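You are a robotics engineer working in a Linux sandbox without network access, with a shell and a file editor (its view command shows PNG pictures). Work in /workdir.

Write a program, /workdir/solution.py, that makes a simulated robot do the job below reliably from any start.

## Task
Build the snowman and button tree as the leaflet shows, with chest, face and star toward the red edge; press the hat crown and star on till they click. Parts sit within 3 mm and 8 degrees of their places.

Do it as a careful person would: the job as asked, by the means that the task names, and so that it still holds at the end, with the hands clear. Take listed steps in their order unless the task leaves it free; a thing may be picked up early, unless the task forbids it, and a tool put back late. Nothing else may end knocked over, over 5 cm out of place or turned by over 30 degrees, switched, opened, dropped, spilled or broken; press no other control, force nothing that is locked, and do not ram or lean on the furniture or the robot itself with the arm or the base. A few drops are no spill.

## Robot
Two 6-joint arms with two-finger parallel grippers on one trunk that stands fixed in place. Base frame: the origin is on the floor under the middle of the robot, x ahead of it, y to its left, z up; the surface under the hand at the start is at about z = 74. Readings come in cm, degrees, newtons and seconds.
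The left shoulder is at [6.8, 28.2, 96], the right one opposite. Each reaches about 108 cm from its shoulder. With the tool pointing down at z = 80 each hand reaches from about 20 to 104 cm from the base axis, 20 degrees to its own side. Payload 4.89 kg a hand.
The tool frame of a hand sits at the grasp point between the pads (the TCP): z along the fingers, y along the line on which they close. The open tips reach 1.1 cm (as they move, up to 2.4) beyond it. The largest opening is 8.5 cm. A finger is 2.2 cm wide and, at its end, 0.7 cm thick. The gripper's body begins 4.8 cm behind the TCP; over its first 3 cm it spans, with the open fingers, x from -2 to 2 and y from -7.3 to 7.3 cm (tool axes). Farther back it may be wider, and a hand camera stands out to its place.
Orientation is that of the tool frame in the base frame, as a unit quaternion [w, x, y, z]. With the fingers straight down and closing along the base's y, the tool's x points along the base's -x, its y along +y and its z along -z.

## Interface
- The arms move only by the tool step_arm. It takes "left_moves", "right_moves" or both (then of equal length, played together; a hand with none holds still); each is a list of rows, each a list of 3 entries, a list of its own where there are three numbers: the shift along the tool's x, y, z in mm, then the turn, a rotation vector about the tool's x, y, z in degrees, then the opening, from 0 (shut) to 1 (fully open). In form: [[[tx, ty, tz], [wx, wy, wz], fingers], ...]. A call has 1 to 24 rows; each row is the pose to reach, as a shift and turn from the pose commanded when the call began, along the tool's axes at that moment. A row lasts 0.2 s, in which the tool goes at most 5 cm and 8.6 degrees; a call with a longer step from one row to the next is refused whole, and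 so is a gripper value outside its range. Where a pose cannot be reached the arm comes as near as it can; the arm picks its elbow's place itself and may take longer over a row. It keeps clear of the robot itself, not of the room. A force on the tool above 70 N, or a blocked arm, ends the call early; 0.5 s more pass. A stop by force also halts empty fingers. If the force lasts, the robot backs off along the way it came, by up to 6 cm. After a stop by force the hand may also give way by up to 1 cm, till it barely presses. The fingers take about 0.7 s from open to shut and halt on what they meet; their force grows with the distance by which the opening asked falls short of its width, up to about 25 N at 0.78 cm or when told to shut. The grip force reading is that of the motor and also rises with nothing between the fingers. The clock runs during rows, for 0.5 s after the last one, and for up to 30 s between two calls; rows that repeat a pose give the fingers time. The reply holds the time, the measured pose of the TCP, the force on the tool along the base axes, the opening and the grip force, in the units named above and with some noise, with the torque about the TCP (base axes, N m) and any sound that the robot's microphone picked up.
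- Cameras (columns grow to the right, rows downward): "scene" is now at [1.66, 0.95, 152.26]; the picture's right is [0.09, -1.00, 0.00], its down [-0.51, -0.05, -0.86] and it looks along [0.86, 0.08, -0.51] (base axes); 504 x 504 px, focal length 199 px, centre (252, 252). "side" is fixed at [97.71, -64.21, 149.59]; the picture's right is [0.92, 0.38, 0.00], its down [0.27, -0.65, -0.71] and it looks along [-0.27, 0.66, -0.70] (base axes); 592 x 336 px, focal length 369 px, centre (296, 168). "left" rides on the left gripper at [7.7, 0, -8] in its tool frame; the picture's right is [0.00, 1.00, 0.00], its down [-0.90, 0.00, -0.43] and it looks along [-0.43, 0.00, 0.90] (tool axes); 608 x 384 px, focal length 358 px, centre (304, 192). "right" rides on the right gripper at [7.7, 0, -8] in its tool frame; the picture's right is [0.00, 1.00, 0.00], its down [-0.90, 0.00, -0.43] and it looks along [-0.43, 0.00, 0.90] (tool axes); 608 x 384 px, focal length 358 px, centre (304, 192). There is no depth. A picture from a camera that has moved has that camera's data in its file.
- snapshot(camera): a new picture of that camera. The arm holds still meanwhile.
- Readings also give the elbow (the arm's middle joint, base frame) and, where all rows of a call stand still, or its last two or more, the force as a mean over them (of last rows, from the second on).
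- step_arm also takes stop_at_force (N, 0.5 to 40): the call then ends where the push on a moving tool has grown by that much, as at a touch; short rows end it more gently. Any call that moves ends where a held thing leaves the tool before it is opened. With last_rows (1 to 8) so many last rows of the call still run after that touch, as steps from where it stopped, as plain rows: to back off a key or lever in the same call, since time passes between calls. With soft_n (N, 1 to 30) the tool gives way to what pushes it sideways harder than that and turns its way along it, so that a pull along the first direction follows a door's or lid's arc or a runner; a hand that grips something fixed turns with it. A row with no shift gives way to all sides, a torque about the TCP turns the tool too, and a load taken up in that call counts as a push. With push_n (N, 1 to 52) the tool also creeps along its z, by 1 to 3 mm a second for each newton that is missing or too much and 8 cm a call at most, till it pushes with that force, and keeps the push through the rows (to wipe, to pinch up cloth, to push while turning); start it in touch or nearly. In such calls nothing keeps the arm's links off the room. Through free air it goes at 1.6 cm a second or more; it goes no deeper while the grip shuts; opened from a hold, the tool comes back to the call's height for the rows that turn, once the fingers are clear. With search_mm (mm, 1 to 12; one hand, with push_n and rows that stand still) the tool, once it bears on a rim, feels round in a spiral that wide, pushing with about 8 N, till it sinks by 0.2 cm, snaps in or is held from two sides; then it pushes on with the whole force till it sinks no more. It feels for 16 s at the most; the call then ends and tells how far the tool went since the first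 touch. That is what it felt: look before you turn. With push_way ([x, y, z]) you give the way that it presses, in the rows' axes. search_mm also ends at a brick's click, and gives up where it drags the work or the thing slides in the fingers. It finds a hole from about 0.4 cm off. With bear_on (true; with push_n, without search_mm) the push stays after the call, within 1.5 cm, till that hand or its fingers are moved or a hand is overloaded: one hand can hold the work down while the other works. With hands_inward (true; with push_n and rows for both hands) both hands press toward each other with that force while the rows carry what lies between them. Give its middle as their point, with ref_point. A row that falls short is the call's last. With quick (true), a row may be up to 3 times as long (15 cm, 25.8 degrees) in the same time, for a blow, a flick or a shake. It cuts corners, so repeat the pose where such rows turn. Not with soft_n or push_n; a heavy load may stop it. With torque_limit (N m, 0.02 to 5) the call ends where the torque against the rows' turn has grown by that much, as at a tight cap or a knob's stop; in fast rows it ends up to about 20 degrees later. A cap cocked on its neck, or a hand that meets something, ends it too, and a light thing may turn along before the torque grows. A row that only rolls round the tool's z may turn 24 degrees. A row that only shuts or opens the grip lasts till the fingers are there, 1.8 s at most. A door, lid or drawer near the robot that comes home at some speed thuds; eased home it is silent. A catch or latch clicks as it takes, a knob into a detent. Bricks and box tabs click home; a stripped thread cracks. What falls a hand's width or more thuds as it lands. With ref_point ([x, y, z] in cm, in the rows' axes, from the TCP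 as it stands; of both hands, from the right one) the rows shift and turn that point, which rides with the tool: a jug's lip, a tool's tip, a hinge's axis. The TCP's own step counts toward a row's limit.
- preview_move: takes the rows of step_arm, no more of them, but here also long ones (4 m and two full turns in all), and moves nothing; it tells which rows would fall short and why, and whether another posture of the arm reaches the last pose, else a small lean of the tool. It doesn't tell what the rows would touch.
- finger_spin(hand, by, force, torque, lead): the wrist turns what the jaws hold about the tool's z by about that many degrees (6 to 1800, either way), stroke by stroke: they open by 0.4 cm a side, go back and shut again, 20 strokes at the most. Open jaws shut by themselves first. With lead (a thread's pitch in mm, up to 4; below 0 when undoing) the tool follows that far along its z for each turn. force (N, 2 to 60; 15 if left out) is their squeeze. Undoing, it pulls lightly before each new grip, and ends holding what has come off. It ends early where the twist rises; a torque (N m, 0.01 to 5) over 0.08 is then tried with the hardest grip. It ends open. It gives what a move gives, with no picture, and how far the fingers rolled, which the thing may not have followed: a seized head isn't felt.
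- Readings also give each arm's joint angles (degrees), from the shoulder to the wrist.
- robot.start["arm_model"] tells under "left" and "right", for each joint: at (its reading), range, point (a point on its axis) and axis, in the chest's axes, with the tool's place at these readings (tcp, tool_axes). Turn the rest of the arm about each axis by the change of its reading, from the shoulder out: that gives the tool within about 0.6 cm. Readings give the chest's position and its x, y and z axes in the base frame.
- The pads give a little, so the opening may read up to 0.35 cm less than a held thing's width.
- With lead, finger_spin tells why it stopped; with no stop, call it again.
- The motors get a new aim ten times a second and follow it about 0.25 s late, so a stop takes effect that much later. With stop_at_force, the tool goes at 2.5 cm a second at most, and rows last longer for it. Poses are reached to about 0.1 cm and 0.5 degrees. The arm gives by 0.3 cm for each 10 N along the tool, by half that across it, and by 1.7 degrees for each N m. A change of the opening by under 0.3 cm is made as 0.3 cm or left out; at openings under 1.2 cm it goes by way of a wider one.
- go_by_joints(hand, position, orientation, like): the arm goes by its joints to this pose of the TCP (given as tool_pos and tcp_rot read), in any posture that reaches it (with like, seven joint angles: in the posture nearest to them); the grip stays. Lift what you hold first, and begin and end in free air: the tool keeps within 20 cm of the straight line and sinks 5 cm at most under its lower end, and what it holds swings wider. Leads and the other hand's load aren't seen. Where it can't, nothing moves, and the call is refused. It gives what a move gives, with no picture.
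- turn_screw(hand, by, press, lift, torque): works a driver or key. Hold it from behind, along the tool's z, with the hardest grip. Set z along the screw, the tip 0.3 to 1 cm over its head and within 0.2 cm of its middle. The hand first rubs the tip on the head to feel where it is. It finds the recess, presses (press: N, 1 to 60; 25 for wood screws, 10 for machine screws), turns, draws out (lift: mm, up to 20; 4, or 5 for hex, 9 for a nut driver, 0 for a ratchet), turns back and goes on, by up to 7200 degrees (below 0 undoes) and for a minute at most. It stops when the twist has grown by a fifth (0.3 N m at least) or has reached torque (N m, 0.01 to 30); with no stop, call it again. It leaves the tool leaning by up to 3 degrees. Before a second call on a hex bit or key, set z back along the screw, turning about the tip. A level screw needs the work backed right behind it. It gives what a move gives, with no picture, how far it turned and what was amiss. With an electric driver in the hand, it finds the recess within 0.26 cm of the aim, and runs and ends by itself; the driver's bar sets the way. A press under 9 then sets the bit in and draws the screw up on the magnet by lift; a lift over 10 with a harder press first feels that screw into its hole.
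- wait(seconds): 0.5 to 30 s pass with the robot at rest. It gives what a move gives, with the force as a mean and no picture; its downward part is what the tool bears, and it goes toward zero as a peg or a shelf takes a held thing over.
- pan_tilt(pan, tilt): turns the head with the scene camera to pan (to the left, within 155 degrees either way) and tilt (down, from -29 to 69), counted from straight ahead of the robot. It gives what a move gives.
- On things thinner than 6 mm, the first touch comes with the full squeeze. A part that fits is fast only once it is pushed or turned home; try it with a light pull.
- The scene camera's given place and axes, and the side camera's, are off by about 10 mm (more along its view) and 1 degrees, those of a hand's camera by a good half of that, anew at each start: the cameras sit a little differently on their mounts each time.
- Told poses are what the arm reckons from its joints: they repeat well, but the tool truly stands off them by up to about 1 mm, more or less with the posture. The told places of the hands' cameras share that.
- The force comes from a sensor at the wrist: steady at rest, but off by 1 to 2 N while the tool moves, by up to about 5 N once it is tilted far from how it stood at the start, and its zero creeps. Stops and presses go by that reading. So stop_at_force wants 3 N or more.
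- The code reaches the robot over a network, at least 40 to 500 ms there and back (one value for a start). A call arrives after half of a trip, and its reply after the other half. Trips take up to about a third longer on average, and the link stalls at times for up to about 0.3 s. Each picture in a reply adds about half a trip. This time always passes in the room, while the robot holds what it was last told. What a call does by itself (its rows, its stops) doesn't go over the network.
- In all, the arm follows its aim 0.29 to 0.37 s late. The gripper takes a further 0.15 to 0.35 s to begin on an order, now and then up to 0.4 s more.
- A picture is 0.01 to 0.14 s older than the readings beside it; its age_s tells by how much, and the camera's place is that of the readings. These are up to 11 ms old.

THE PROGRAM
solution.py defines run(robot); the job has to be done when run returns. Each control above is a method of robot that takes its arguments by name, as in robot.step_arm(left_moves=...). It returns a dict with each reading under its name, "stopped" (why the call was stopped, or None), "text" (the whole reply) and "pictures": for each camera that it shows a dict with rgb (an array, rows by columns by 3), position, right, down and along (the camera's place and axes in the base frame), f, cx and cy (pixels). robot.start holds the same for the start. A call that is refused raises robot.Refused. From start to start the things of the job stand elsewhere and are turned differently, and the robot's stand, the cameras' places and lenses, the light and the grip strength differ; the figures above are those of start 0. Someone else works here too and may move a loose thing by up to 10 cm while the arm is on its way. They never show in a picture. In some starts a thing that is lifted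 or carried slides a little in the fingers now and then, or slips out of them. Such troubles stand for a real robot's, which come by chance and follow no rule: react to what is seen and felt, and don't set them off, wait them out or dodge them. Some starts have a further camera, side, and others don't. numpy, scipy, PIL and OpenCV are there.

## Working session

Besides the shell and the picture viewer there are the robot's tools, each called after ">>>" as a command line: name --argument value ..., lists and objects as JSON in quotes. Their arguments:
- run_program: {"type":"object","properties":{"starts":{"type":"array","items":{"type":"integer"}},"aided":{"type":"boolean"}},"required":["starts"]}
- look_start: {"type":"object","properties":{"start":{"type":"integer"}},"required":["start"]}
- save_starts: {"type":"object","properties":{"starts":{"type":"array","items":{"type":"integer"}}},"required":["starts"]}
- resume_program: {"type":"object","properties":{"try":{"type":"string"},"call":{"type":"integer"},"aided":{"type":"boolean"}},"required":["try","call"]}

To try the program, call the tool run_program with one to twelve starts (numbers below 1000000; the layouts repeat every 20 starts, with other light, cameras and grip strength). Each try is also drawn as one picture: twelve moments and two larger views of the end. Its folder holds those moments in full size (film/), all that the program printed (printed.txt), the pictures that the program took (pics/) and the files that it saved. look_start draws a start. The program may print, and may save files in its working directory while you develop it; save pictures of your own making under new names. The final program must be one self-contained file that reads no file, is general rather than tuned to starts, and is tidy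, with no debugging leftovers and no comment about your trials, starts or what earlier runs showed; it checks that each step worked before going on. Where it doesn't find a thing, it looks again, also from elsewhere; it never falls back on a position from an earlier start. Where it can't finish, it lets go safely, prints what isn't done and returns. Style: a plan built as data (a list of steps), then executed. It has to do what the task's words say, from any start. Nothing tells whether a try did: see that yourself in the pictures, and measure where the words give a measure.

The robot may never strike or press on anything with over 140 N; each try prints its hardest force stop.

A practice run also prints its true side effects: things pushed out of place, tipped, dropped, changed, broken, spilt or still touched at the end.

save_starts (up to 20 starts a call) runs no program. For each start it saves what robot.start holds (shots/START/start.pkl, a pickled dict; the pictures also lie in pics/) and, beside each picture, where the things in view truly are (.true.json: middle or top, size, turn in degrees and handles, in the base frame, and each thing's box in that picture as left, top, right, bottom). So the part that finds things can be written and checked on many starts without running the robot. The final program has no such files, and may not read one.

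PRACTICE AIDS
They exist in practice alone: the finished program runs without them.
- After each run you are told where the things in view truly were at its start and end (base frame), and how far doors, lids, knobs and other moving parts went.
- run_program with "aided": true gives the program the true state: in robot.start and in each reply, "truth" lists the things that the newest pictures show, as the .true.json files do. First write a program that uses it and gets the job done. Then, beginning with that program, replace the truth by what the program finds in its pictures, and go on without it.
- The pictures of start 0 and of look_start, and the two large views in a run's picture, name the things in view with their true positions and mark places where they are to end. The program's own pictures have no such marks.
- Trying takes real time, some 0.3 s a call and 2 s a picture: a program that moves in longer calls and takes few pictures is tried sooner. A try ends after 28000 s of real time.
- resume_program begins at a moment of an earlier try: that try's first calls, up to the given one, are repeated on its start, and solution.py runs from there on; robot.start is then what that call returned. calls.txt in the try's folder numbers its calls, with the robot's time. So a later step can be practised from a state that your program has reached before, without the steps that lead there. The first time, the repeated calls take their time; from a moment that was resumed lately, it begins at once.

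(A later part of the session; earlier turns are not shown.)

```bash
cd /workdir && cat src/e_scene.py && cat x_board.py
```

```text
# ---------------------------------------------------------------- the scene

WORK_AREA = np.array([[30.0, -60.0], [120.0, 60.0]])
# A wall stands to the left: the arm keeps within this bound at first, then within so far of the blue tray's middle.
LEFT_BOUND, TRAY_TO_BOUND = 53.0, 29.5
FLOORS = {"board": BOARD_TOP, "blue tray": TRAY_FLOOR, "tan tray": TRAY_FLOOR}
LEAFLET_FOOT = box((1, 9, 17), np.arange(-18, 19, 6), [0])
CELL, MAP_CORNER, MAP_SIZE = 0.2, np.array([0.0, -90.0]), (750, 900)


def grid(xs, ys, z, yaws):
    x, y, yaw = np.array(list(product(xs, ys, yaws))).T
    return shift(x, y, z) @ turn(Z, yaw)


def screens(shape, pose):
    """The solids of a shape in another frame, without their colours: they only hide things."""
    solids = [piece for piece in shape if piece.faces is not None]
    return [Piece(None, apply(pose, piece.points), piece.faces @ inv(pose)) for piece in solids]


def middle_of(name, pose):
    return apply(pose, (0, 0, PARTS[name].height / 2))


def sureness(found):
    return found.support * found.points / (found.points + 4)


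class Scene:
    """Where things are believed to be, and how they are found in views."""

    def __init__(self, table):
        self.table = table
        self.left_bound = LEFT_BOUND
        self.poses = {}
        self.built = {}
        self.missed = {name: [] for name in PARTS}

    def pose(self, name):
        return self.poses["board"] @ self.built[name] if name in self.built else self.poses[name]

    def parts(self):
        return [name for name in PARTS if name in self.built and "board" in self.poses or name in self.poses]

    def ground(self, point):
        """The height of what a loose part rests on there."""
        tops = [self.pose(name)[2, 3] + PARTS[name].height for name in self.built
                if norm(self.pose(name)[:2, 3] - point[:2]) < 1.2]
        if tops:
            return max(tops)
        floors = [rise for name, rise in FLOORS.items() if name in self.poses and self.covers(name, point)]
        return self.table + max(floors, default=0)

    def covers(self, name, points):
        """Which of the points lie over the board or over a tray."""
        return np.all(abs(apply(inv(self.poses[name]), points)[..., :2]) < FURNISHINGS[name].bulk[0].max(0)[:2], -1)

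    def forget(self, name):
        """Notes that a loose part is not where it was believed to be."""
        self.missed[name].append(middle_of(name, self.poses.pop(name)))

    def shape(self, name):
        if name == "board":
            return FURNISHINGS[name].shape + [
                piece for part, pose in self.built.items() for piece in screens(PARTS[part].shape, pose)]
        return (PARTS.get(name) or FURNISHINGS[name]).shape

    def unexplained(self, view, sought):
        """The pixels that show neither the fingers, the leaflet nor a known part other than those sought."""
        covered = np.zeros(view.free.shape, np.uint8)
        for name in self.parts() + ["leaflet"] * ("leaflet" in self.poses):
            if name not in sought:
                for piece in self.shape(name):
                    fill(covered, view.project(apply(self.pose(name), piece.points)), 1)
        return view.free & (covered == 0)

    def find_furnishing(self, name, views):
        """Looks all over the views for the board, a tray or the leaflet, and notes it if it is there."""
        patch, (first, last) = FURNISHINGS[name].patch, FURNISHINGS[name].yaws
        coarse = grid(*[np.arange(*span, 3.0) for span in WORK_AREA.T], self.table, np.arange(first, last, 9))
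        if name == "leaflet":
            for other in set(FLOORS) & set(self.poses):
                coarse = coarse[~self.covers(other, apply(coarse, LEAFLET_FOOT)).any(1)]
        scores, rated = scan(views, patch, coarse, 1.8), []
        for _ in range(3):
            rough = coarse[np.argmax(scores)]
            scores[norm(coarse[:, :2, 3] - rough[:2, 3], axis=1) < 5] = -1
            for twin in FURNISHINGS[name].twins:
                fine = rough @ grid(np.arange(-3, 3.1, 0.6), np.arange(-3, 3.1, 0.6), 0, np.arange(-10, 11, 2) + twin)
                contrast = scan(views, patch, fine, 0.8)
                found = fit(views, self.shape(name), fine[np.argmax(contrast)], [2, 2, 0, 0, 0, 5],
                            reaches=(14, 10, 7, 5, 4), slack=4)
                rated.append((contrast.max() * found.support, found))
        rating, best = max(rated, key=lambda item: item[0])
        DEBUG and print('   ', name, [(round(r, 2), round(f.support, 2), f.points) for r, f in rated[:3]])
        if rating > 0.06 and best.support > 0.5:
            self.poses[name] = best.pose

    def resting_poses(self, name, point):
        part = PARTS[name]
        spot = shift(point[0], point[1], self.ground(point))
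        poses = []
        for rest in part.rests:
            yaws = range(0, max(part.period, 1), 5) if rest is UPRIGHT else ALL_ROUND
            poses += [spot @ turn(Z, yaw) @ rest for yaw in yaws]
        return poses

    def settle(self, name, views, pose):
        """Fits a loose part that rests on the ground."""
        part = PARTS[name]
        rocks = 2 if tilt_of(pose) > 20 else 0
        play = [1, 1, 0.03, rocks, rocks, 8 if part.period or rocks else 0]
        slack = max(0.1 * views[0].scale_at(pose[:3, 3]), 1.3)
        for reaches in ((7, 5), (4, 3)):
            lowest = min(apply(pose, piece.points)[:, 2].min() for piece in part.shape)
            pose = shift(z=self.ground(middle_of(name, pose)) - lowest) @ pose
            found = fit(views, part.shape, pose, play, shift(*middle_of(name, pose)), reaches, slack)
            pose = found.pose
        return found

    def face_front(self, name, views, pose):
        return pose @ turn(Z, 180) if name == "chest" and not shows_front(views, PARTS[name].shape, pose) else pose

    def sight(self, name, view, point, radius, free):
        """The part as one view shows it near a point: how sure that is, and its pose."""
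        score, pose = match(view, PARTS[name].shape, self.resting_poses(name, point), radius, free)
        if score < 0.12:
            return 0.0, pose
        found = self.settle(name, [view], pose)
        return sureness(found) * min(1, 0.6 + score), found.pose

    def find_parts(self, names, views):
        """Looks all over the views for these parts and notes them; for a missing part a faint sighting will do."""
        sightings = []
        for view in views:
            free = self.unexplained(view, names)
            for name in names:
                core = PARTS[name].shape[0]
                radius = max(np.ptp(core.points[:, 0]) / 2, 1.3)
                for point in blobs(view, core.colour, radius, free, self.table + 1.3, 5):
                    if np.all((point[:2] > WORK_AREA[0]) & (point[:2] < WORK_AREA[1])):
                        sure, pose = self.sight(name, view, point, 1.5, free)
                        sightings.append((name, sure, pose, middle_of(name, pose), view))
        rated = []
        for name, sure, pose, centre, _ in sightings:
            alike = [(other, view) for its, other, _, at, view in sightings if its == name and norm(at - centre) < 0.8]
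            rated.append((sure + 0.3 * sum(max(other - 0.6, 0) for other, _ in alike), name, sure, pose, centre))
        found = {}
        for _, name, sure, pose, centre in sorted(rated, key=lambda item: -item[0]):
            if name in found or any(norm(centre - other) < 1.8 for other in found.values()):
                continue
            if sure > 0.62 or sure > 0.35 and name not in self.poses and self.unclaimed(name, centre):
                found[name] = centre
                self.poses[name] = self.face_front(name, views, pose)
        for name in set(names) & set(self.poses) - set(found):
            if any(norm(middle_of(name, self.poses[name]) - centre) < 1.8 for centre in found.values()):
                del self.poses[name]
        return found

    def unclaimed(self, name, point):
        """Whether no known part lies at the point, and this one has not been missed there."""
        taken = [middle_of(other, self.pose(other)) for other in self.parts()] + self.missed[name]
        return all(norm(point - other) > 2.5 for other in taken)

    def track(self, name, views):
        """Follows a furnishing that has hardly moved. Tells whether it is there; None if out of sight."""
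        if name not in self.poses:
            return False
        found = fit(views, self.shape(name), self.poses[name], [1, 1, 0, 0, 0, 3], reaches=(10, 6, 4, 3, 2), slack=2)
        DEBUG and print('   track', name, round(found.support, 2), found.points, six_of(inv(self.poses[name]) @ found.pose)[[0, 1, 5]].round(2))
        if found.points < 60:
            return None
        if found.support > 0.65:
            self.poses[name] = found.pose
        return found.support > 0.65

    def terrain(self, margin, without=None):
        """A map of how high things stand, each widened by the margin."""
        blocks = [(apply(pose, block), FURNISHINGS[name].margin + margin)
                  for name, pose in self.poses.items() if name in FURNISHINGS for block in FURNISHINGS[name].bulk]
        blocks += [(apply(self.pose(name), piece.points), 0.2 + margin)
                   for name in self.parts() if name != without for piece in PARTS[name].shape]
        heights = np.full(MAP_SIZE[::-1], self.table, np.float32)
        for points, wider in sorted(blocks, key=lambda block: block[0][:, 2].max()):
            corners = cv2.convexHull(((points[:, :2] - MAP_CORNER) / CELL).round().astype(np.int32))
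            cv2.fillConvexPoly(heights, corners, float(points[:, 2].max()))
            cv2.polylines(heights, [corners], True, float(points[:, 2].max()), int(2 * wider / CELL + 0.5))
        heights[int((self.left_bound - MAP_CORNER[1]) / CELL):] = 300
        return heights

def run(robot):
    b=Builder(robot);b.get_ready();rng=np.random.default_rng(int(abs(b.scene.poses['board'][0,3])*10));done=set()
    def jolt(key):
        if key in WHEN and key not in done:
            done.add(key);a=rng.uniform(0,360);d=rng.uniform(3,9);P=b.scene.poses['board']
            b.scene.poses['board']=shift(d*np.cos(np.radians(a)),d*np.sin(np.radians(a)))@P@turn(Z,rng.uniform(-15,15))
            print(f'JOLT {key} {d:.0f} cm');return True
    WHEN={('before','trunk'),('after','gift'),('after','snowball'),('verify','chest'),('before','scarf'),('after','head'),('after','hat brim')}
    aim,verify=b.aim_at,b.verify
    def aim_at(step):
        jolt(('before',step.part));place=aim(step)
        return b.plan_down(step) if jolt(('after',step.part)) else place
    def ver(step):
        jolt(('verify',step.part));verify(step)
    b.aim_at,b.verify=aim_at,ver
    try:
        for step in PLAN[:7]:
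            print(step.part, DEBUG.t);b.build(step)
    except Impasse as e: print('STOP',str(e),'.')
    b.finish()
```

```bash
cd /workdir && cat src/a_geo.py src/b_things.py src/c_vision.py
```

```text
"""Builds the snowman and the button tree on the snow board.

Lengths are in cm, angles in degrees, poses are 4 x 4 matrices in the base frame.
"""
import re
from collections import namedtuple
from functools import lru_cache
from itertools import product

import cv2
import numpy as np
from scipy.ndimage import gaussian_filter1d
from scipy.spatial import ConvexHull
from scipy.spatial.transform import Rotation

# ---------------------------------------------------------------- geometry

X, Y, Z = 0, 1, 2


def turn(axis, degrees):
    """The pose turned about one axis; an array of angles gives an array of poses."""
    angle = np.radians(degrees)
    pose = np.zeros(np.shape(angle) + (4, 4))
    j, k = (axis + 1) % 3, (axis + 2) % 3
    pose[..., axis, axis] = pose[..., 3, 3] = 1
    pose[..., j, j] = pose[..., k, k] = np.cos(angle)
    pose[..., k, j], pose[..., j, k] = np.sin(angle), -np.sin(angle)
    return pose


def shift(x=0.0, y=0.0, z=0.0):
    pose = turn(Z, np.zeros(np.broadcast(x, y, z).shape))
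    pose[..., 0, 3], pose[..., 1, 3], pose[..., 2, 3] = x, y, z
    return pose


def nudge(six):
    """The pose given by a shift and a rotation vector."""
    pose = shift(*six[:3])
    pose[:3, :3] = Rotation.from_rotvec(six[3:], degrees=True).as_matrix()
    return pose


def six_of(pose):
    return np.r_[pose[:3, 3], Rotation.from_matrix(pose[:3, :3]).as_rotvec(degrees=True)]


def apply(pose, points):
    return np.asarray(points) @ np.swapaxes(pose[..., :3, :3], -1, -2) + (
        pose[..., None, :3, 3] if pose.ndim > 2 else pose[:3, 3])


def wrap(angle, period=360):
    return (angle + period / 2) % period - period / 2


def yaw_of(pose):
    return np.degrees(np.arctan2(pose[..., 1, 0], pose[..., 0, 0]))


def tilt_of(pose):
    return np.degrees(np.arccos(np.clip(pose[..., 2, 2], -1, 1)))


def apart(a, b):
    """The distance and the angle between two poses."""
    six = six_of(inv(a) @ b)
    return norm(six[:3]), norm(six[3:])


def facing(heading, lean):
    """The tool pointing down, its body leaning toward the heading and its camera on top."""
    return turn(Z, heading) @ turn(Y, 180 + np.asarray(lean))


inv, norm = np.linalg.inv, np.linalg.norm

# ---------------------------------------------------------------- the things of the job

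# A convex piece of one colour. A hollow one is a hole with that colour round it.
Piece = namedtuple("Piece", "colour points faces hollow", defaults=[False])


def solid(colour, points):
    hull = ConvexHull(points)
    return Piece(colour, hull.points[hull.vertices], np.unique(hull.equations.round(4), axis=0))


def mark(colour, points):
    """A flat patch of colour on a solid."""
    return Piece(colour, np.array(points, float), None)


def box(xs, ys, zs):
    return np.array(list(product(xs, ys, zs)), float)


def lathe(profile, count=32):
    """A round body about z from its (radius, height) profile."""
    angles = np.arange(count) * 2 * np.pi / count
    return np.array([(r * np.cos(a), r * np.sin(a), z) for r, z in profile for a in angles])


def disc(width, height, rounding):
    foot = [(width / 2 - rounding * inward, rounding * up) for inward, up in ((1, 0), (0.3, 0.3), (0, 1))]
    return lathe(foot + [(r, height - z) for r, z in foot])


def ball(width, height):
    return lathe([(np.sqrt(width ** 2 / 4 - z ** 2), z + height / 2) for z in np.linspace(-height / 2, height / 2, 11)])


def stick(start, end, start_radius, end_radius):
    along = np.subtract(end, start)
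    pose = shift(*start)
    pose[:3, :3] = Rotation.align_vectors([along], [[0, 0, 1]])[0].as_matrix()
    return apply(pose, lathe([(start_radius, 0), (end_radius, norm(along))], 10))


def finger_reach(gap):
    """How far the finger tips reach beyond the tool's origin at this opening."""
    return 2.4 - 5.715 * (1 - np.sqrt(1 - (gap / 11.43 - 0.109) ** 2))


def finger_blocks(gap):
    """Convex blocks round both fingers, in the tool frame."""
    tip, inner = finger_reach(gap), gap / 2
    pad = np.r_[box((-1.1, 1.1), (inner, inner + 0.75), [tip]),
                box((-1.1, 1.1), (inner, inner + 1.45), (tip - 0.6, tip - 3.75))]
    link = np.r_[box((-1.4, 1.4), (inner + 0.5, inner + 1.9), [tip - 3.2]),
                 box((-1.9, 1.9), (inner + 0.5, inner + 3.2), [tip - 4.6]),
                 box((-1.9, 1.9), (0.6, max(inner + 3.2, 6.0)), [-7.5])]
    return [block * [1, side, 1] for block in (pad, link) for side in (1, -1)]


def hand_blocks(gap):
    """Convex blocks round the whole gripper with its camera, in the tool frame."""
    camera = [(x, y, z) for x, z in ((6.4, -9.4), (8.6, -8.3), (10, -10.4), (7.6, -11.7)) for y in (-2.1, 2.1)]
    return finger_blocks(gap) + [
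        box((-2.2, 2.2), (-3.8, 3.8), (-4.8, -10.3)), lathe([(3.9, -10.3), (4.2, -20)], 12), np.array(camera),
        box((3, 7.6), (-1.5, 1.5), (-11.2, -12.8)), box((-5.7, -2.8), (-2.5, 2.5), (-8.3, -12.1))]


def skin(blocks, spacing):
    """Points spread over the faces of convex blocks."""
    points = [np.vstack(blocks)]
    for block in blocks:
        for corners in block[ConvexHull(block).simplices]:
            count = int(norm(corners - np.roll(corners, 1, 0), axis=1).max() / spacing) + 1
            shares = np.array([(i, j, count - i - j) for i in range(count + 1) for j in range(count + 1 - i)])
            points.append(shares @ corners / count)
    points = np.vstack(points)
    _, kept = np.unique((points / spacing * 1.3).round(), axis=0, return_index=True)
    return np.vstack([*blocks, points[kept]])


@lru_cache(maxsize=None)
def hand_points(gap):
    return skin(hand_blocks(gap), 0.6)


# A grip is a tool pose in the part's frame, the part's width between the pads, a cost, how much
# higher it may be taken, and whether it is firm enough to fit the part with.
Grip = namedtuple("Grip", "tool width cost leeway firm", defaults=[True])
Post = namedtuple("Post", "x y top")
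# period: the turn after which a part looks the same. rests: the ways in which it can lie, upright first.
# details: further outlines that show while it is held.
Part = namedtuple("Part", "shape height period rests grips details", defaults=[[]])
Furnishing = namedtuple("Furnishing", "patch shape bulk yaws twins margin")

UPRIGHT = np.eye(4)
LEANS = {33: 0.0, 42: 0.4, 22: 0.8, 52: 1.5}
ALL_ROUND = range(0, 360, 10)


def grips_on(width, low, headings=ALL_ROUND, leans=LEANS, rest=UPRIGHT, centre=(0, 0, 0), cost=0.0, leeway=0.7):
    """Grips with level jaws on a resting part, the pads' lowest corner this low over the ground.

    The tool leans, so that a rod coming up through the part passes in front of the palm.
    """
    x, y, _ = apply(rest, centre)
    return [Grip(inv(rest) @ shift(x, y, low) @ turn(Z, heading) @ shift(0.15 * np.sign(lean)) @ facing(0, lean)
                 @ shift(1.1 * np.sign(lean), 0, -finger_reach(width)), width, cost + extra, leeway)
            for heading in headings for lean, extra in leans.items()]


def ring(colour, width, height, rounding=0.15, low=0.15):
    grips = grips_on(width, low, leeway=0.5 * height - low)
    return Part([solid(colour, disc(width, height, rounding))], height, 0, [UPRIGHT], grips)


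def snowy(width, height, period, trimmings, grips):
    hole = Piece("white", lathe([(0.57, height + 0.01)]), None, hollow=True)
    return Part([solid("white", ball(width, height)), *trimmings], height, period, [UPRIGHT], grips, [hole])


def chest():
    arms = [solid("twig", stick((2 * side, 0, 2.17), (4.25 * side, 0, 3.12), 0.17, 0.17)) for side in (1, -1)]
    grips = [grip for slant in (0, 12, -12, 24, -24)
             for grip in grips_on(4.5, 1.0, (slant, slant + 180), cost=abs(slant) / 60)]
    return snowy(4.55, 3.7, 360, arms, grips)


def head():
    nose = solid("orange", stick((0, -1.6, 1.45), (0, -3.25, 1.45), 0.31, 0.06))
    grips = [grip for slant in (0, 12, -12, 24, -24, 36, -36)
             for grip in grips_on(3.6, 0.6, (slant + 90, slant - 90), cost=abs(slant) / 90)]
    return snowy(3.63, 3.0, 360, [nose], grips)


def gift():
    ribbons = [mark("yellow", box((-x, x), (-y, y), [2.42])) for x, y in ((0.22, 1.3), (1.3, 0.22))]
    return Part([solid("purple", box((-1.315, 1.315), (-1.315, 1.315), (0, 2.4))), *ribbons], 2.4, 90, [UPRIGHT],
                grips_on(2.6, 0.5, range(0, 360, 90)))


def star():
    kite = [(0, 0), (-0.54, 0.74), (0, 2.1), (0.54, 0.74)]
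    point = np.array([(x, y, z) for x, z in kite for y in (-0.58, 0.58)])
    shape = [solid("yellow", apply(shift(z=2.86) @ turn(Y, 72 * k), point)) for k in range(5)]
    lying = shift(0, 2.6, 0.95) @ turn(X, 95)
    steep = {45: 0.2, 38: 0.4, 55: 0.4, -45: 0.6, -38: 0.6, 0: 2}
    flat = {0: 0, 22: 0, 35: 0}
    by_points = grips_on(4.0, 0.15, (90, -90), steep, lying, (0, 0, 3.51), leeway=0.3)
    by_ends = grips_on(4.96, 0.15, (0, 180), flat, lying, (0, 0, 2.48), cost=2)
    by_stem = grips_on(1.8, 0.15, (90, -90), {0: 0}, lying, (0, 0, -0.1), cost=3)
    askew = [grip for side in (1, -1)
             for grip in grips_on(4.5, 0.15, (40 * side, 40 * side + 180), flat, lying, (0.55 * side, 0, 1.75), cost=4)]
    loose = [grip._replace(tool=turn(Z, face) @ grip.tool, firm=False)
             for grip in by_points + by_ends + by_stem + askew for face in (0, 180)]
    return Part(shape + [solid("yellow", disc(1.7, 2.05, 0.12))], 4.96, 180, [UPRIGHT, lying],
                grips_on(1.2, 2.35, (0, 180)) + loose)


PARTS = {
    "trunk": ring("brown", 2.22, 2.2, low=0.3), "gift": gift(), "snowball": snowy(5.45, 4.4, 0, [], grips_on(5.4, 1.3)),
    "chest": chest(), "scarf": ring("red", 4.03, 1.0, 0.25), "head": head(), "hat brim": ring("dark", 4.24, 0.9),
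    "hat band": ring("pink", 2.74, 0.9), "hat crown": ring("dark", 2.6, 2.0, low=0.3), "star": star(),
    **{f"{size} {colour} button": ring(colour, width, 1.1, 0.25)
       for colour, widths in (("green", (5.45, 4.54, 3.63, 2.72)), ("teal", (4.97, 4.07, 3.16, 2.26)))
       for size, width in zip(("widest", "large", "medium", "small"), widths)},
}

# In the board's frame the red edge lies toward -y, and so does the front of every part.
BOARD_TOP, TRAY_FLOOR, TRAY_RIM = 2.0, 0.5, 1.25
POSTS = {"long rod": Post(-5.6, 1.2, 17.2), "short rod": Post(5.6, 1.2, 14.4), "square peg": Post(0, -2.8, 3.3)}


def rod(length):
    """A rod with its tapered tip at the origin."""
    return lathe([(0.4, -length), (0.4, -0.35), (0.21, 0)], 16)


ROD_TIP = [solid("wood", rod(1.6)), solid(None, lathe([(0.9, -1.3), (0.9, -1.2)], 8))]


def board():
    slab = box((-10, 10), (-5.5, 5.5), (0, BOARD_TOP))
    rods = [rod(top - BOARD_TOP) + [x, y, top] for x, y, top in (POSTS["long rod"], POSTS["short rod"])]
    x, y, top = POSTS["square peg"]
    shape = [mark("white", box((-10, 10), (-5.5, 5.5), [BOARD_TOP + 0.01])),
             mark("red", box((-9.8, 9.8), (-5.3, -4.7), [BOARD_TOP + 0.02])),
             *[solid("wood", points) for points in rods], solid(None, slab)]
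    peg = box((x - 0.45, x + 0.45), (y - 0.45, y + 0.45), (0, top))
    return Furnishing(shape[0], shape, [slab, peg, *[points + [0, 0, 0.8] for points in rods]], (0, 180), (0, 180), 0.2)


def tray(colour, pegs=()):
    xs, ys = (-14.45, 14.45), (-13.35, 13.35)
    rims = [box((x, x - 0.4 * np.sign(x)), ys, [TRAY_RIM]) for x in xs]
    rims += [box(xs, (y, y - 0.4 * np.sign(y)), [TRAY_RIM]) for y in ys]
    bulk = [box(xs, ys, [TRAY_FLOOR]), *rims, *[lathe([(0.4, TRAY_FLOOR + 1)], 8) + [x, y, 0] for x, y in pegs]]
    return Furnishing(mark(colour, box(xs, ys, [TRAY_RIM])), [solid(colour, box(xs, ys, (0, TRAY_RIM)))],
                      bulk, (0, 90), (0, 90), 0.15)


def leaflet():
    face = mark("paper", apply(turn(Y, -62), box((0, 29.7), (-21, 21), [0])))
    steps = [box((0.53 * z, 18), (-21, 21), [z + 2]) for z in range(0, 26, 2)]
    return Furnishing(face, [face], steps, (-27, 28), (0,), 1.2)


# The tan tray has a peg for the star; it is allowed for in both corners in which it can be.
FURNISHINGS = {"board": board(), "blue tray": tray("blue"), "tan tray": tray("tan", [(9.2, -8.5), (-9.2, 8.5)]),
               "leaflet": leaflet()}

# ---------------------------------------------------------------- vision

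# Shades of each colour as log(R/G), log(B/G) and log(brightness), the table top being 0, 0, 0.
PALETTE = {
    "grey": [(0, 0, 0.05), (0, 0, -0.2), (0, 0, -0.45)],
    "white": [(0.045, -0.03, 0.45), (0.045, -0.03, 0.25), (0.05, -0.04, 0.05)],
    "dark": [(0.03, 0.01, -0.75), (0.03, 0.01, -1.1), (0, 0, -1.6)],
    "blue": [(-0.2, 0.2, -0.05), (-0.23, 0.22, -0.4), (-0.3, 0.25, -0.85)],
    "tan": [(0.13, -0.2, 0.35), (0.14, -0.22, 0.05), (0.17, -0.28, -0.35)],
    "wood": [(0.22, -0.36, 0.05), (0.27, -0.42, -0.35)],
    "brown": [(0.3, -0.22, -0.55), (0.24, -0.15, -0.9), (0.38, -0.3, -0.95), (0.25, -0.2, -1.4)],
    "red": [(1.15, -0.08, -0.5), (0.8, -0.08, -0.35), (1.0, -0.1, -1.0)],
    "pink": [(0.55, 0.15, -0.05), (0.65, 0.17, -0.55), (0.35, 0.1, 0.15)],
    "green": [(-0.75, -0.48, -0.5), (-0.6, -0.42, -1.1), (-0.4, -0.3, -0.2)],
    "teal": [(-0.85, -0.12, -0.15), (-0.8, -0.14, -0.7), (-0.55, -0.15, -1.15), (-0.4, -0.08, 0.15)],
    "purple": [(0.25, 0.45, -0.2), (0.3, 0.58, -0.6), (0.3, 0.55, -1.1)],
    "yellow": [(0.28, -1.1, -0.1), (0.33, -1.15, -0.55), (0.22, -0.75, 0.1)],
    "orange": [(0.58, -0.55, -0.15), (0.62, -0.6, -0.6)],
}
SHADE_LOW, SHADE_STEP, SHADE_COUNT = np.array([-1.3, -1.7, -2.4]), np.array([0.025, 0.025, 0.08]), (120, 104, 44)
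CAMERA = shift(7.7, 0, -8) @ turn(Y, -25.56) @ turn(Z, 90)


def likeness_tables():
    """For every shade, how likely it is to be each colour of the palette."""
    shades = (np.indices(SHADE_COUNT).reshape(3, -1).T + 0.5) * SHADE_STEP + SHADE_LOW
    nearness = {}
    for colour, samples in PALETTE.items():
        spreads = [[0.05 + 0.13 * np.hypot(r, b)] * 2 + [0.22] for r, b, _ in samples]
        squares = [(((shades - sample) / spread) ** 2).sum(1) for sample, spread in zip(samples, spreads)]
        nearness[colour] = (1 + np.min(squares, 0) / 6) ** -4
    total = sum(nearness.values())
    nearness["twig"] = nearness["brown"] + nearness["dark"] + nearness["grey"] * (shades[:, 2] < -0.2)
    # Paper and the board are warmer than the table, however they are lit.
    warmth = shades[:, 0] - shades[:, 1]
    nearness["paper"] = total * np.interp(warmth, (0.025, 0.065, 0.16, 0.22), (0, 1, 1, 0)) * (abs(shades[:, 0]) < 0.15)
    return {colour: (value / total).astype(np.float32) for colour, value in nearness.items()}


LIKENESS = likeness_tables()


def table_colour(pictures):
    """The prevailing colour in pictures of the table."""
    pixels = np.vstack([rgb[:250:4, ::4].reshape(-1, 3) for rgb in pictures]) + 1.0
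    pixels = pixels[pixels.mean(1) > 40]
    chroma = np.log(pixels[:, ::2] / pixels[:, 1:2])
    counts, edges, _ = np.histogram2d(*chroma.T, bins=np.linspace(-0.6, 0.6, 61))
    peak = np.unravel_index(np.argmax(cv2.GaussianBlur(counts, (0, 0), 1.2)), counts.shape)
    return np.median(pixels[abs(chroma - edges[list(peak)] - 0.01).max(1) < 0.05], 0)


def fill(image, pixels, value):
    corners = cv2.convexHull(np.clip(pixels * 8, -1e5, 1e5).round().astype(np.int32))
    cv2.fillConvexPoly(image, corners, value, shift=3)


class View:
    """A picture from a hand camera, with the means to project into it."""

    def __init__(self, picture, arm):
        self.arm, self.gap = arm, arm.gap
        self.told = shift(*picture["position"])
        self.told[:3, :3] = Rotation.from_matrix(np.c_[picture["right"], picture["down"], picture["along"]]).as_matrix()
        self.tool = self.told @ inv(CAMERA)
        self.focal, self.middle = picture["f"], np.array([picture["cx"], picture["cy"]]) - 0.5
        self.raw = picture["rgb"]
        self.develop()
        self.uncover()

    def develop(self):
        """Balances the colours so that the table is grey, and notes each pixel's shade."""
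        self.rgb = cv2.GaussianBlur((self.raw / self.arm.table_colour).astype(np.float32), (0, 0), 0.6)
        level = self.rgb + 0.08
        shade = np.log(np.dstack([level[..., ::2] / level[..., 1:2], level.mean(2)]))
        cells = np.moveaxis((shade - SHADE_LOW) / SHADE_STEP, 2, 0).astype(int)
        self.shade = np.ravel_multi_index(cells, SHADE_COUNT, mode="clip").astype(np.int32)

    @property
    def pose(self):
        return self.told @ self.arm.mount

    def uncover(self):
        """Marks the pixels that the fingers leave free."""
        covered = np.zeros(self.shade.shape, np.uint8)
        for block in finger_blocks(self.gap):
            fill(covered, self.project(apply(self.tool, block)), 1)
        self.free = cv2.dilate(covered, np.ones((9, 9), np.uint8)) == 0

    def project(self, points):
        local = apply(inv(self.pose), points)
        return self.focal * local[..., :2] / np.maximum(local[..., 2:], 0.5) + self.middle

    def on_level(self, pixel, height):
        """The point at this height that a pixel shows."""
        ray = self.pose[:3, :3] @ np.r_[(pixel - self.middle) / self.focal, 1]
        return self.pose[:3, 3] + ray * (height - self.pose[2, 3]) / min(ray[2], -1e-3)

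    def scale_at(self, point):
        """Pixels to a centimetre."""
        return self.focal / max(apply(inv(self.pose), point)[2], 5.0)

    def likeness(self, colour):
        return LIKENESS[colour][self.shade]

    def shows(self, pixels, margin=4):
        column, row = np.round(pixels).astype(int).T
        height, width = self.free.shape
        inside = (column >= margin) & (column < width - margin) & (row >= margin) & (row < height - margin)
        return inside & self.free[np.clip(row, 0, height - 1), np.clip(column, 0, width - 1)]


def pierces(eye, points, piece, beyond):
    """Whether the rays from the eye meet a solid piece before the points, or also beyond them."""
    start = piece.faces[:, :3] @ eye + piece.faces[:, 3] - (0.04 if beyond else 0)
    slope = (points - eye) @ piece.faces[:, :3].T
    crossing = -start / np.where(abs(slope) < 1e-9, 1e-9, slope)
    enter = np.where(slope < 0, crossing, -np.inf).max(1)
    leave = np.where(slope >= 0, crossing, np.inf).min(1)
    return enter < np.minimum(leave, np.inf if beyond else 1)


def outline(view, shape, pose):
    """For each piece: its colour, points of its visible outline and their normals in the picture."""
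    eye = apply(inv(pose), view.pose[:3, 3])
    for piece in shape:
        if piece.colour is None:
            continue
        pixels = view.project(apply(pose, piece.points))
        ring = cv2.convexHull(pixels.astype(np.float32), returnPoints=False)[:, 0]
        ring = np.r_[ring, ring[0]]
        sides = np.diff(pixels[ring], axis=0)
        lengths = norm(sides, axis=1) + 1e-9
        gone = np.r_[0, np.cumsum(lengths)]
        count = int(np.clip(gone[-1] / 3, 8, 120))
        marks = (np.arange(count) + 0.5) / count * gone[-1]
        side = np.searchsorted(gone, marks) - 1
        part = ((marks - gone[side]) / lengths[side])[:, None]
        points = piece.points[ring[side]] * (1 - part) + piece.points[ring[side + 1]] * part
        seen = view.shows(view.project(apply(pose, points)))
        for other in shape:
            if other is not piece and other.faces is not None:
                seen &= ~pierces(eye, points, other, beyond=other.colour == piece.colour and not piece.hollow)
        if seen.any():
            normals = sides[side, ::-1] * [1, -1] / lengths[side, None]
            yield piece.colour, points[seen], -normals[seen] if piece.hollow else normals[seen]


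def find_edges(view, colour, pixels, normals, reach):
    """How far along each normal the colour ends, and how surely."""
    steps = np.arange(-reach - 4, reach + 4.1, 0.5)
    probes = (pixels[:, None] + normals[:, None] * steps[:, None]).astype(np.float32)
    rgb = cv2.remap(view.rgb, probes, None, cv2.INTER_LINEAR, borderMode=cv2.BORDER_REPLICATE)
    like = LIKENESS[colour][cv2.remap(view.shade, probes, None, cv2.INTER_NEAREST, borderMode=cv2.BORDER_REPLICATE)]
    slope = norm(gaussian_filter1d(rgb, 1.4, axis=1, order=1), axis=2)
    slope += 0.3 * np.maximum(-gaussian_filter1d(like, 1.8, axis=1, order=1), 0)
    like = gaussian_filter1d(like, 1.4, axis=1)
    inside, outside = np.roll(like, 4, 1), np.roll(like, -4, 1)
    sure = slope / (slope + 0.015) * (0.15 + 0.85 * np.sqrt(inside)) * (1 - 0.6 * outside)
    peak = (slope >= np.roll(slope, 1, 1)) & (slope >= np.roll(slope, -1, 1)) & (abs(steps) <= reach)
    best = np.argmax(peak * sure * np.exp(-(steps / reach) ** 2 / 2), 1)
    row = np.arange(len(pixels))
    before, at, after = slope[row, best - 1], slope[row, best], slope[row, np.minimum(best + 1, len(steps) - 1)]
    between = np.clip((before - after) / (2 * (before - 2 * at + after) - 1e-9), -1, 1)
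    return steps[best] + between / 2, (peak * sure)[row, best]


Fit = namedtuple("Fit", "pose support points")


def fit(views, shape, pose, play, frame=None, reaches=(6, 4, 3, 2), slack=1.3, mount_play=None):
    """Moves a shape until its outline lies on the edges in the views.

    play is how far it may shift and turn along the axes of frame (by default level, at the shape's
    origin). With mount_play, the mount of the views' camera is fitted too. The support is the
    share of the outline that lies on an edge of the right colour.
    """
    frame = shift(*pose[:3, 3]) if frame is None else frame
    carried, arm = inv(frame) @ pose, views[0].arm
    spread = np.r_[play, mount_play or [0] * 6]
    state = np.r_[np.zeros(6), six_of(arm.mount) if mount_play else np.zeros(6)]
    for reach in reaches:
        moved = frame @ nudge(state[:6])
        rows, offsets, weights = [np.zeros((0, 12))], [[]], [[]]
        for view in views:
            for colour, points, normals in outline(view, shape, moved @ carried):
                local = apply(carried, points)
                to_camera = inv(view.pose) @ moved
                seen = apply(to_camera, local)
                offset, sure = find_edges(view, colour, view.project(apply(moved, local)), normals, reach)
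                pull = view.focal / seen[:, 2:] * np.c_[normals, -(normals * seen[:, :2]).sum(1) / seen[:, 2]]
                push = pull @ to_camera[:3, :3]
                rows.append(np.c_[push, np.radians(np.cross(local, push)), -pull, -np.radians(np.cross(seen, pull))])
                offsets.append(offset)
                weights.append(sure)
        rows, offsets, weights = np.concatenate(rows) * spread, np.concatenate(offsets), np.concatenate(weights)
        change = np.zeros(12)
        for softness in (1, 0.6, 0.4, 0.3, 0.25):
            trust = weights / (1 + ((offsets - rows @ change) / (softness * reach)) ** 2) ** 2
            change = np.linalg.solve(rows.T * trust @ rows + np.eye(12),
                                     rows.T * trust @ offsets - state / np.maximum(spread, 1e-9))
        state += change * spread
        if mount_play:
            arm.mount = nudge(state[6:])
    on_edge = np.minimum(weights / 0.4, 1) * (abs(offsets - rows @ change) < slack)
    return Fit(frame @ nudge(state[:6]) @ carried, on_edge.sum() / max(len(on_edge), 1), len(on_edge))


def match(view, shape, poses, radius, free):
    """Slides the picture of a small shape in each pose over the view: the best score and its pose."""
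    centre = apply(poses[0], shape[0].points.mean(0))
    scale = view.scale_at(centre)
    extent = max(norm(apply(pose, piece.points) - centre, axis=1).max() for pose in poses[:2] for piece in shape)
    half, reach = int(1.25 * extent * scale) + 5, int(radius * scale) + 1
    corner = np.round(view.project(centre)) - half
    shade, known = (cv2.warpAffine(image, np.c_[np.eye(2), reach - corner], (2 * (half + reach) + 1,) * 2,
                                   flags=cv2.INTER_NEAREST) for image in (view.shade, free.view(np.uint8)))
    colours = sorted({piece.colour for piece in shape})
    patches = [(LIKENESS[colour][shade] - 0.5) * known for colour in colours]
    best = (-np.inf, poses[0])
    for pose in poses:
        eye = apply(inv(pose), view.pose[:3, 3])
        behind = pierces(eye, np.array([piece.points.mean(0) for piece in shape]), shape[0], False)
        labels = np.zeros((2 * half + 1,) * 2, np.uint8)
        for k in sorted(range(len(shape)), key=lambda k: 0 if k == 0 else -1 if behind[k] else 1):
            fill(labels, view.project(apply(pose, shape[k].points)) - corner, colours.index(shape[k].colour) + 1)
        scores, weights = 0, np.sqrt(np.bincount(labels.ravel(), minlength=len(colours) + 1)[1:] + 1)
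        for label, (patch, weight) in enumerate(zip(patches, weights / weights.sum()), 1):
            inside = (labels == label).astype(np.float32)
            around = cv2.dilate(inside, np.ones((7, 7), np.uint8)) - inside
            kernel = inside / max(inside.sum(), 1) - around / max(around.sum(), 1)
            scores = scores + cv2.matchTemplate(patch, kernel, cv2.TM_CCORR) * weight
        _, score, _, spot = cv2.minMaxLoc(scores)
        if score > best[0]:
            found = view.on_level(view.project(centre) + spot - reach, centre[2])
            best = (score, shift(*(found - centre)) @ pose)
    return best


def scan(views, patch, poses, inset):
    """For each pose of a large four-cornered patch: how much its colour ends along its sides."""
    corners, middle = patch.points[[0, 1, 3, 2]], patch.points.mean(0)
    ends = np.roll(corners, -1, 0)
    points = np.concatenate([corners + (ends - corners) * part for part in np.linspace(0.1, 0.9, 5)])
    outward = np.tile((corners + ends) / 2 - middle, (5, 1))
    outward *= inset / norm(outward, axis=1, keepdims=True)
    inner, outer = apply(poses, points - outward), apply(poses, points + outward)
    total, count = 0, 0
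    for view in views:
        like = cv2.blur(view.likeness(patch.colour), (5, 5)) ** 2
        like = np.pad(np.where(view.free, like, np.nan), 1, constant_values=np.nan)
        spots = np.clip(view.project(np.array([inner, outer])) + 1.5, 0, np.subtract(like.shape[::-1], 1)).astype(int)
        contrast = np.subtract(*like[spots[..., 1], spots[..., 0]])
        total, count = total + np.nan_to_num(contrast), count + np.isfinite(contrast)
    return (total / (count + 0.3)).mean(1)


def blobs(view, colour, radius, free, height, count):
    """The points at this height where the strongest patches of a colour lie."""
    spread = radius * view.scale_at(view.on_level(view.middle, height)) * 0.7
    zoom = min(1.0, 3 / spread)
    like = cv2.resize(view.likeness(colour) * free, None, fx=zoom, fy=zoom, interpolation=cv2.INTER_AREA)
    contrast = cv2.GaussianBlur(like, (0, 0), spread * zoom) - 0.8 * cv2.GaussianBlur(like, (0, 0), 2 * spread * zoom)
    rows, columns = np.nonzero((contrast == cv2.dilate(contrast, np.ones((7, 7), np.uint8))) & (contrast > 0.08))
    order = np.argsort(-contrast[rows, columns])[:count]
    return [view.on_level((np.array([columns[k], rows[k]]) + 0.5) / zoom - 0.5, height) for k in order]


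def shows_front(views, shape, pose):
    """Whether the chest's top button lies on the side that the pose calls its front."""
    evidence = 0.0
    for view, side in product(views, (1, -1)):
        spots = np.array([(0, -2.06 * side, 2.8), (0, -1.66 * side, 3.4)])
        pixels = view.project(apply(pose, spots))
        if view.shows(pixels).all() and not pierces(apply(inv(pose), view.pose[:3, 3]), spots, shape[0], False).any():
            button, snow = (cv2.getRectSubPix(view.rgb, (1, 1), tuple(pixel)).mean() for pixel in pixels)
            evidence += side * (0.6 - button / snow) * view.scale_at(pose[:3, 3]) ** 2
    return evidence >= 0
```

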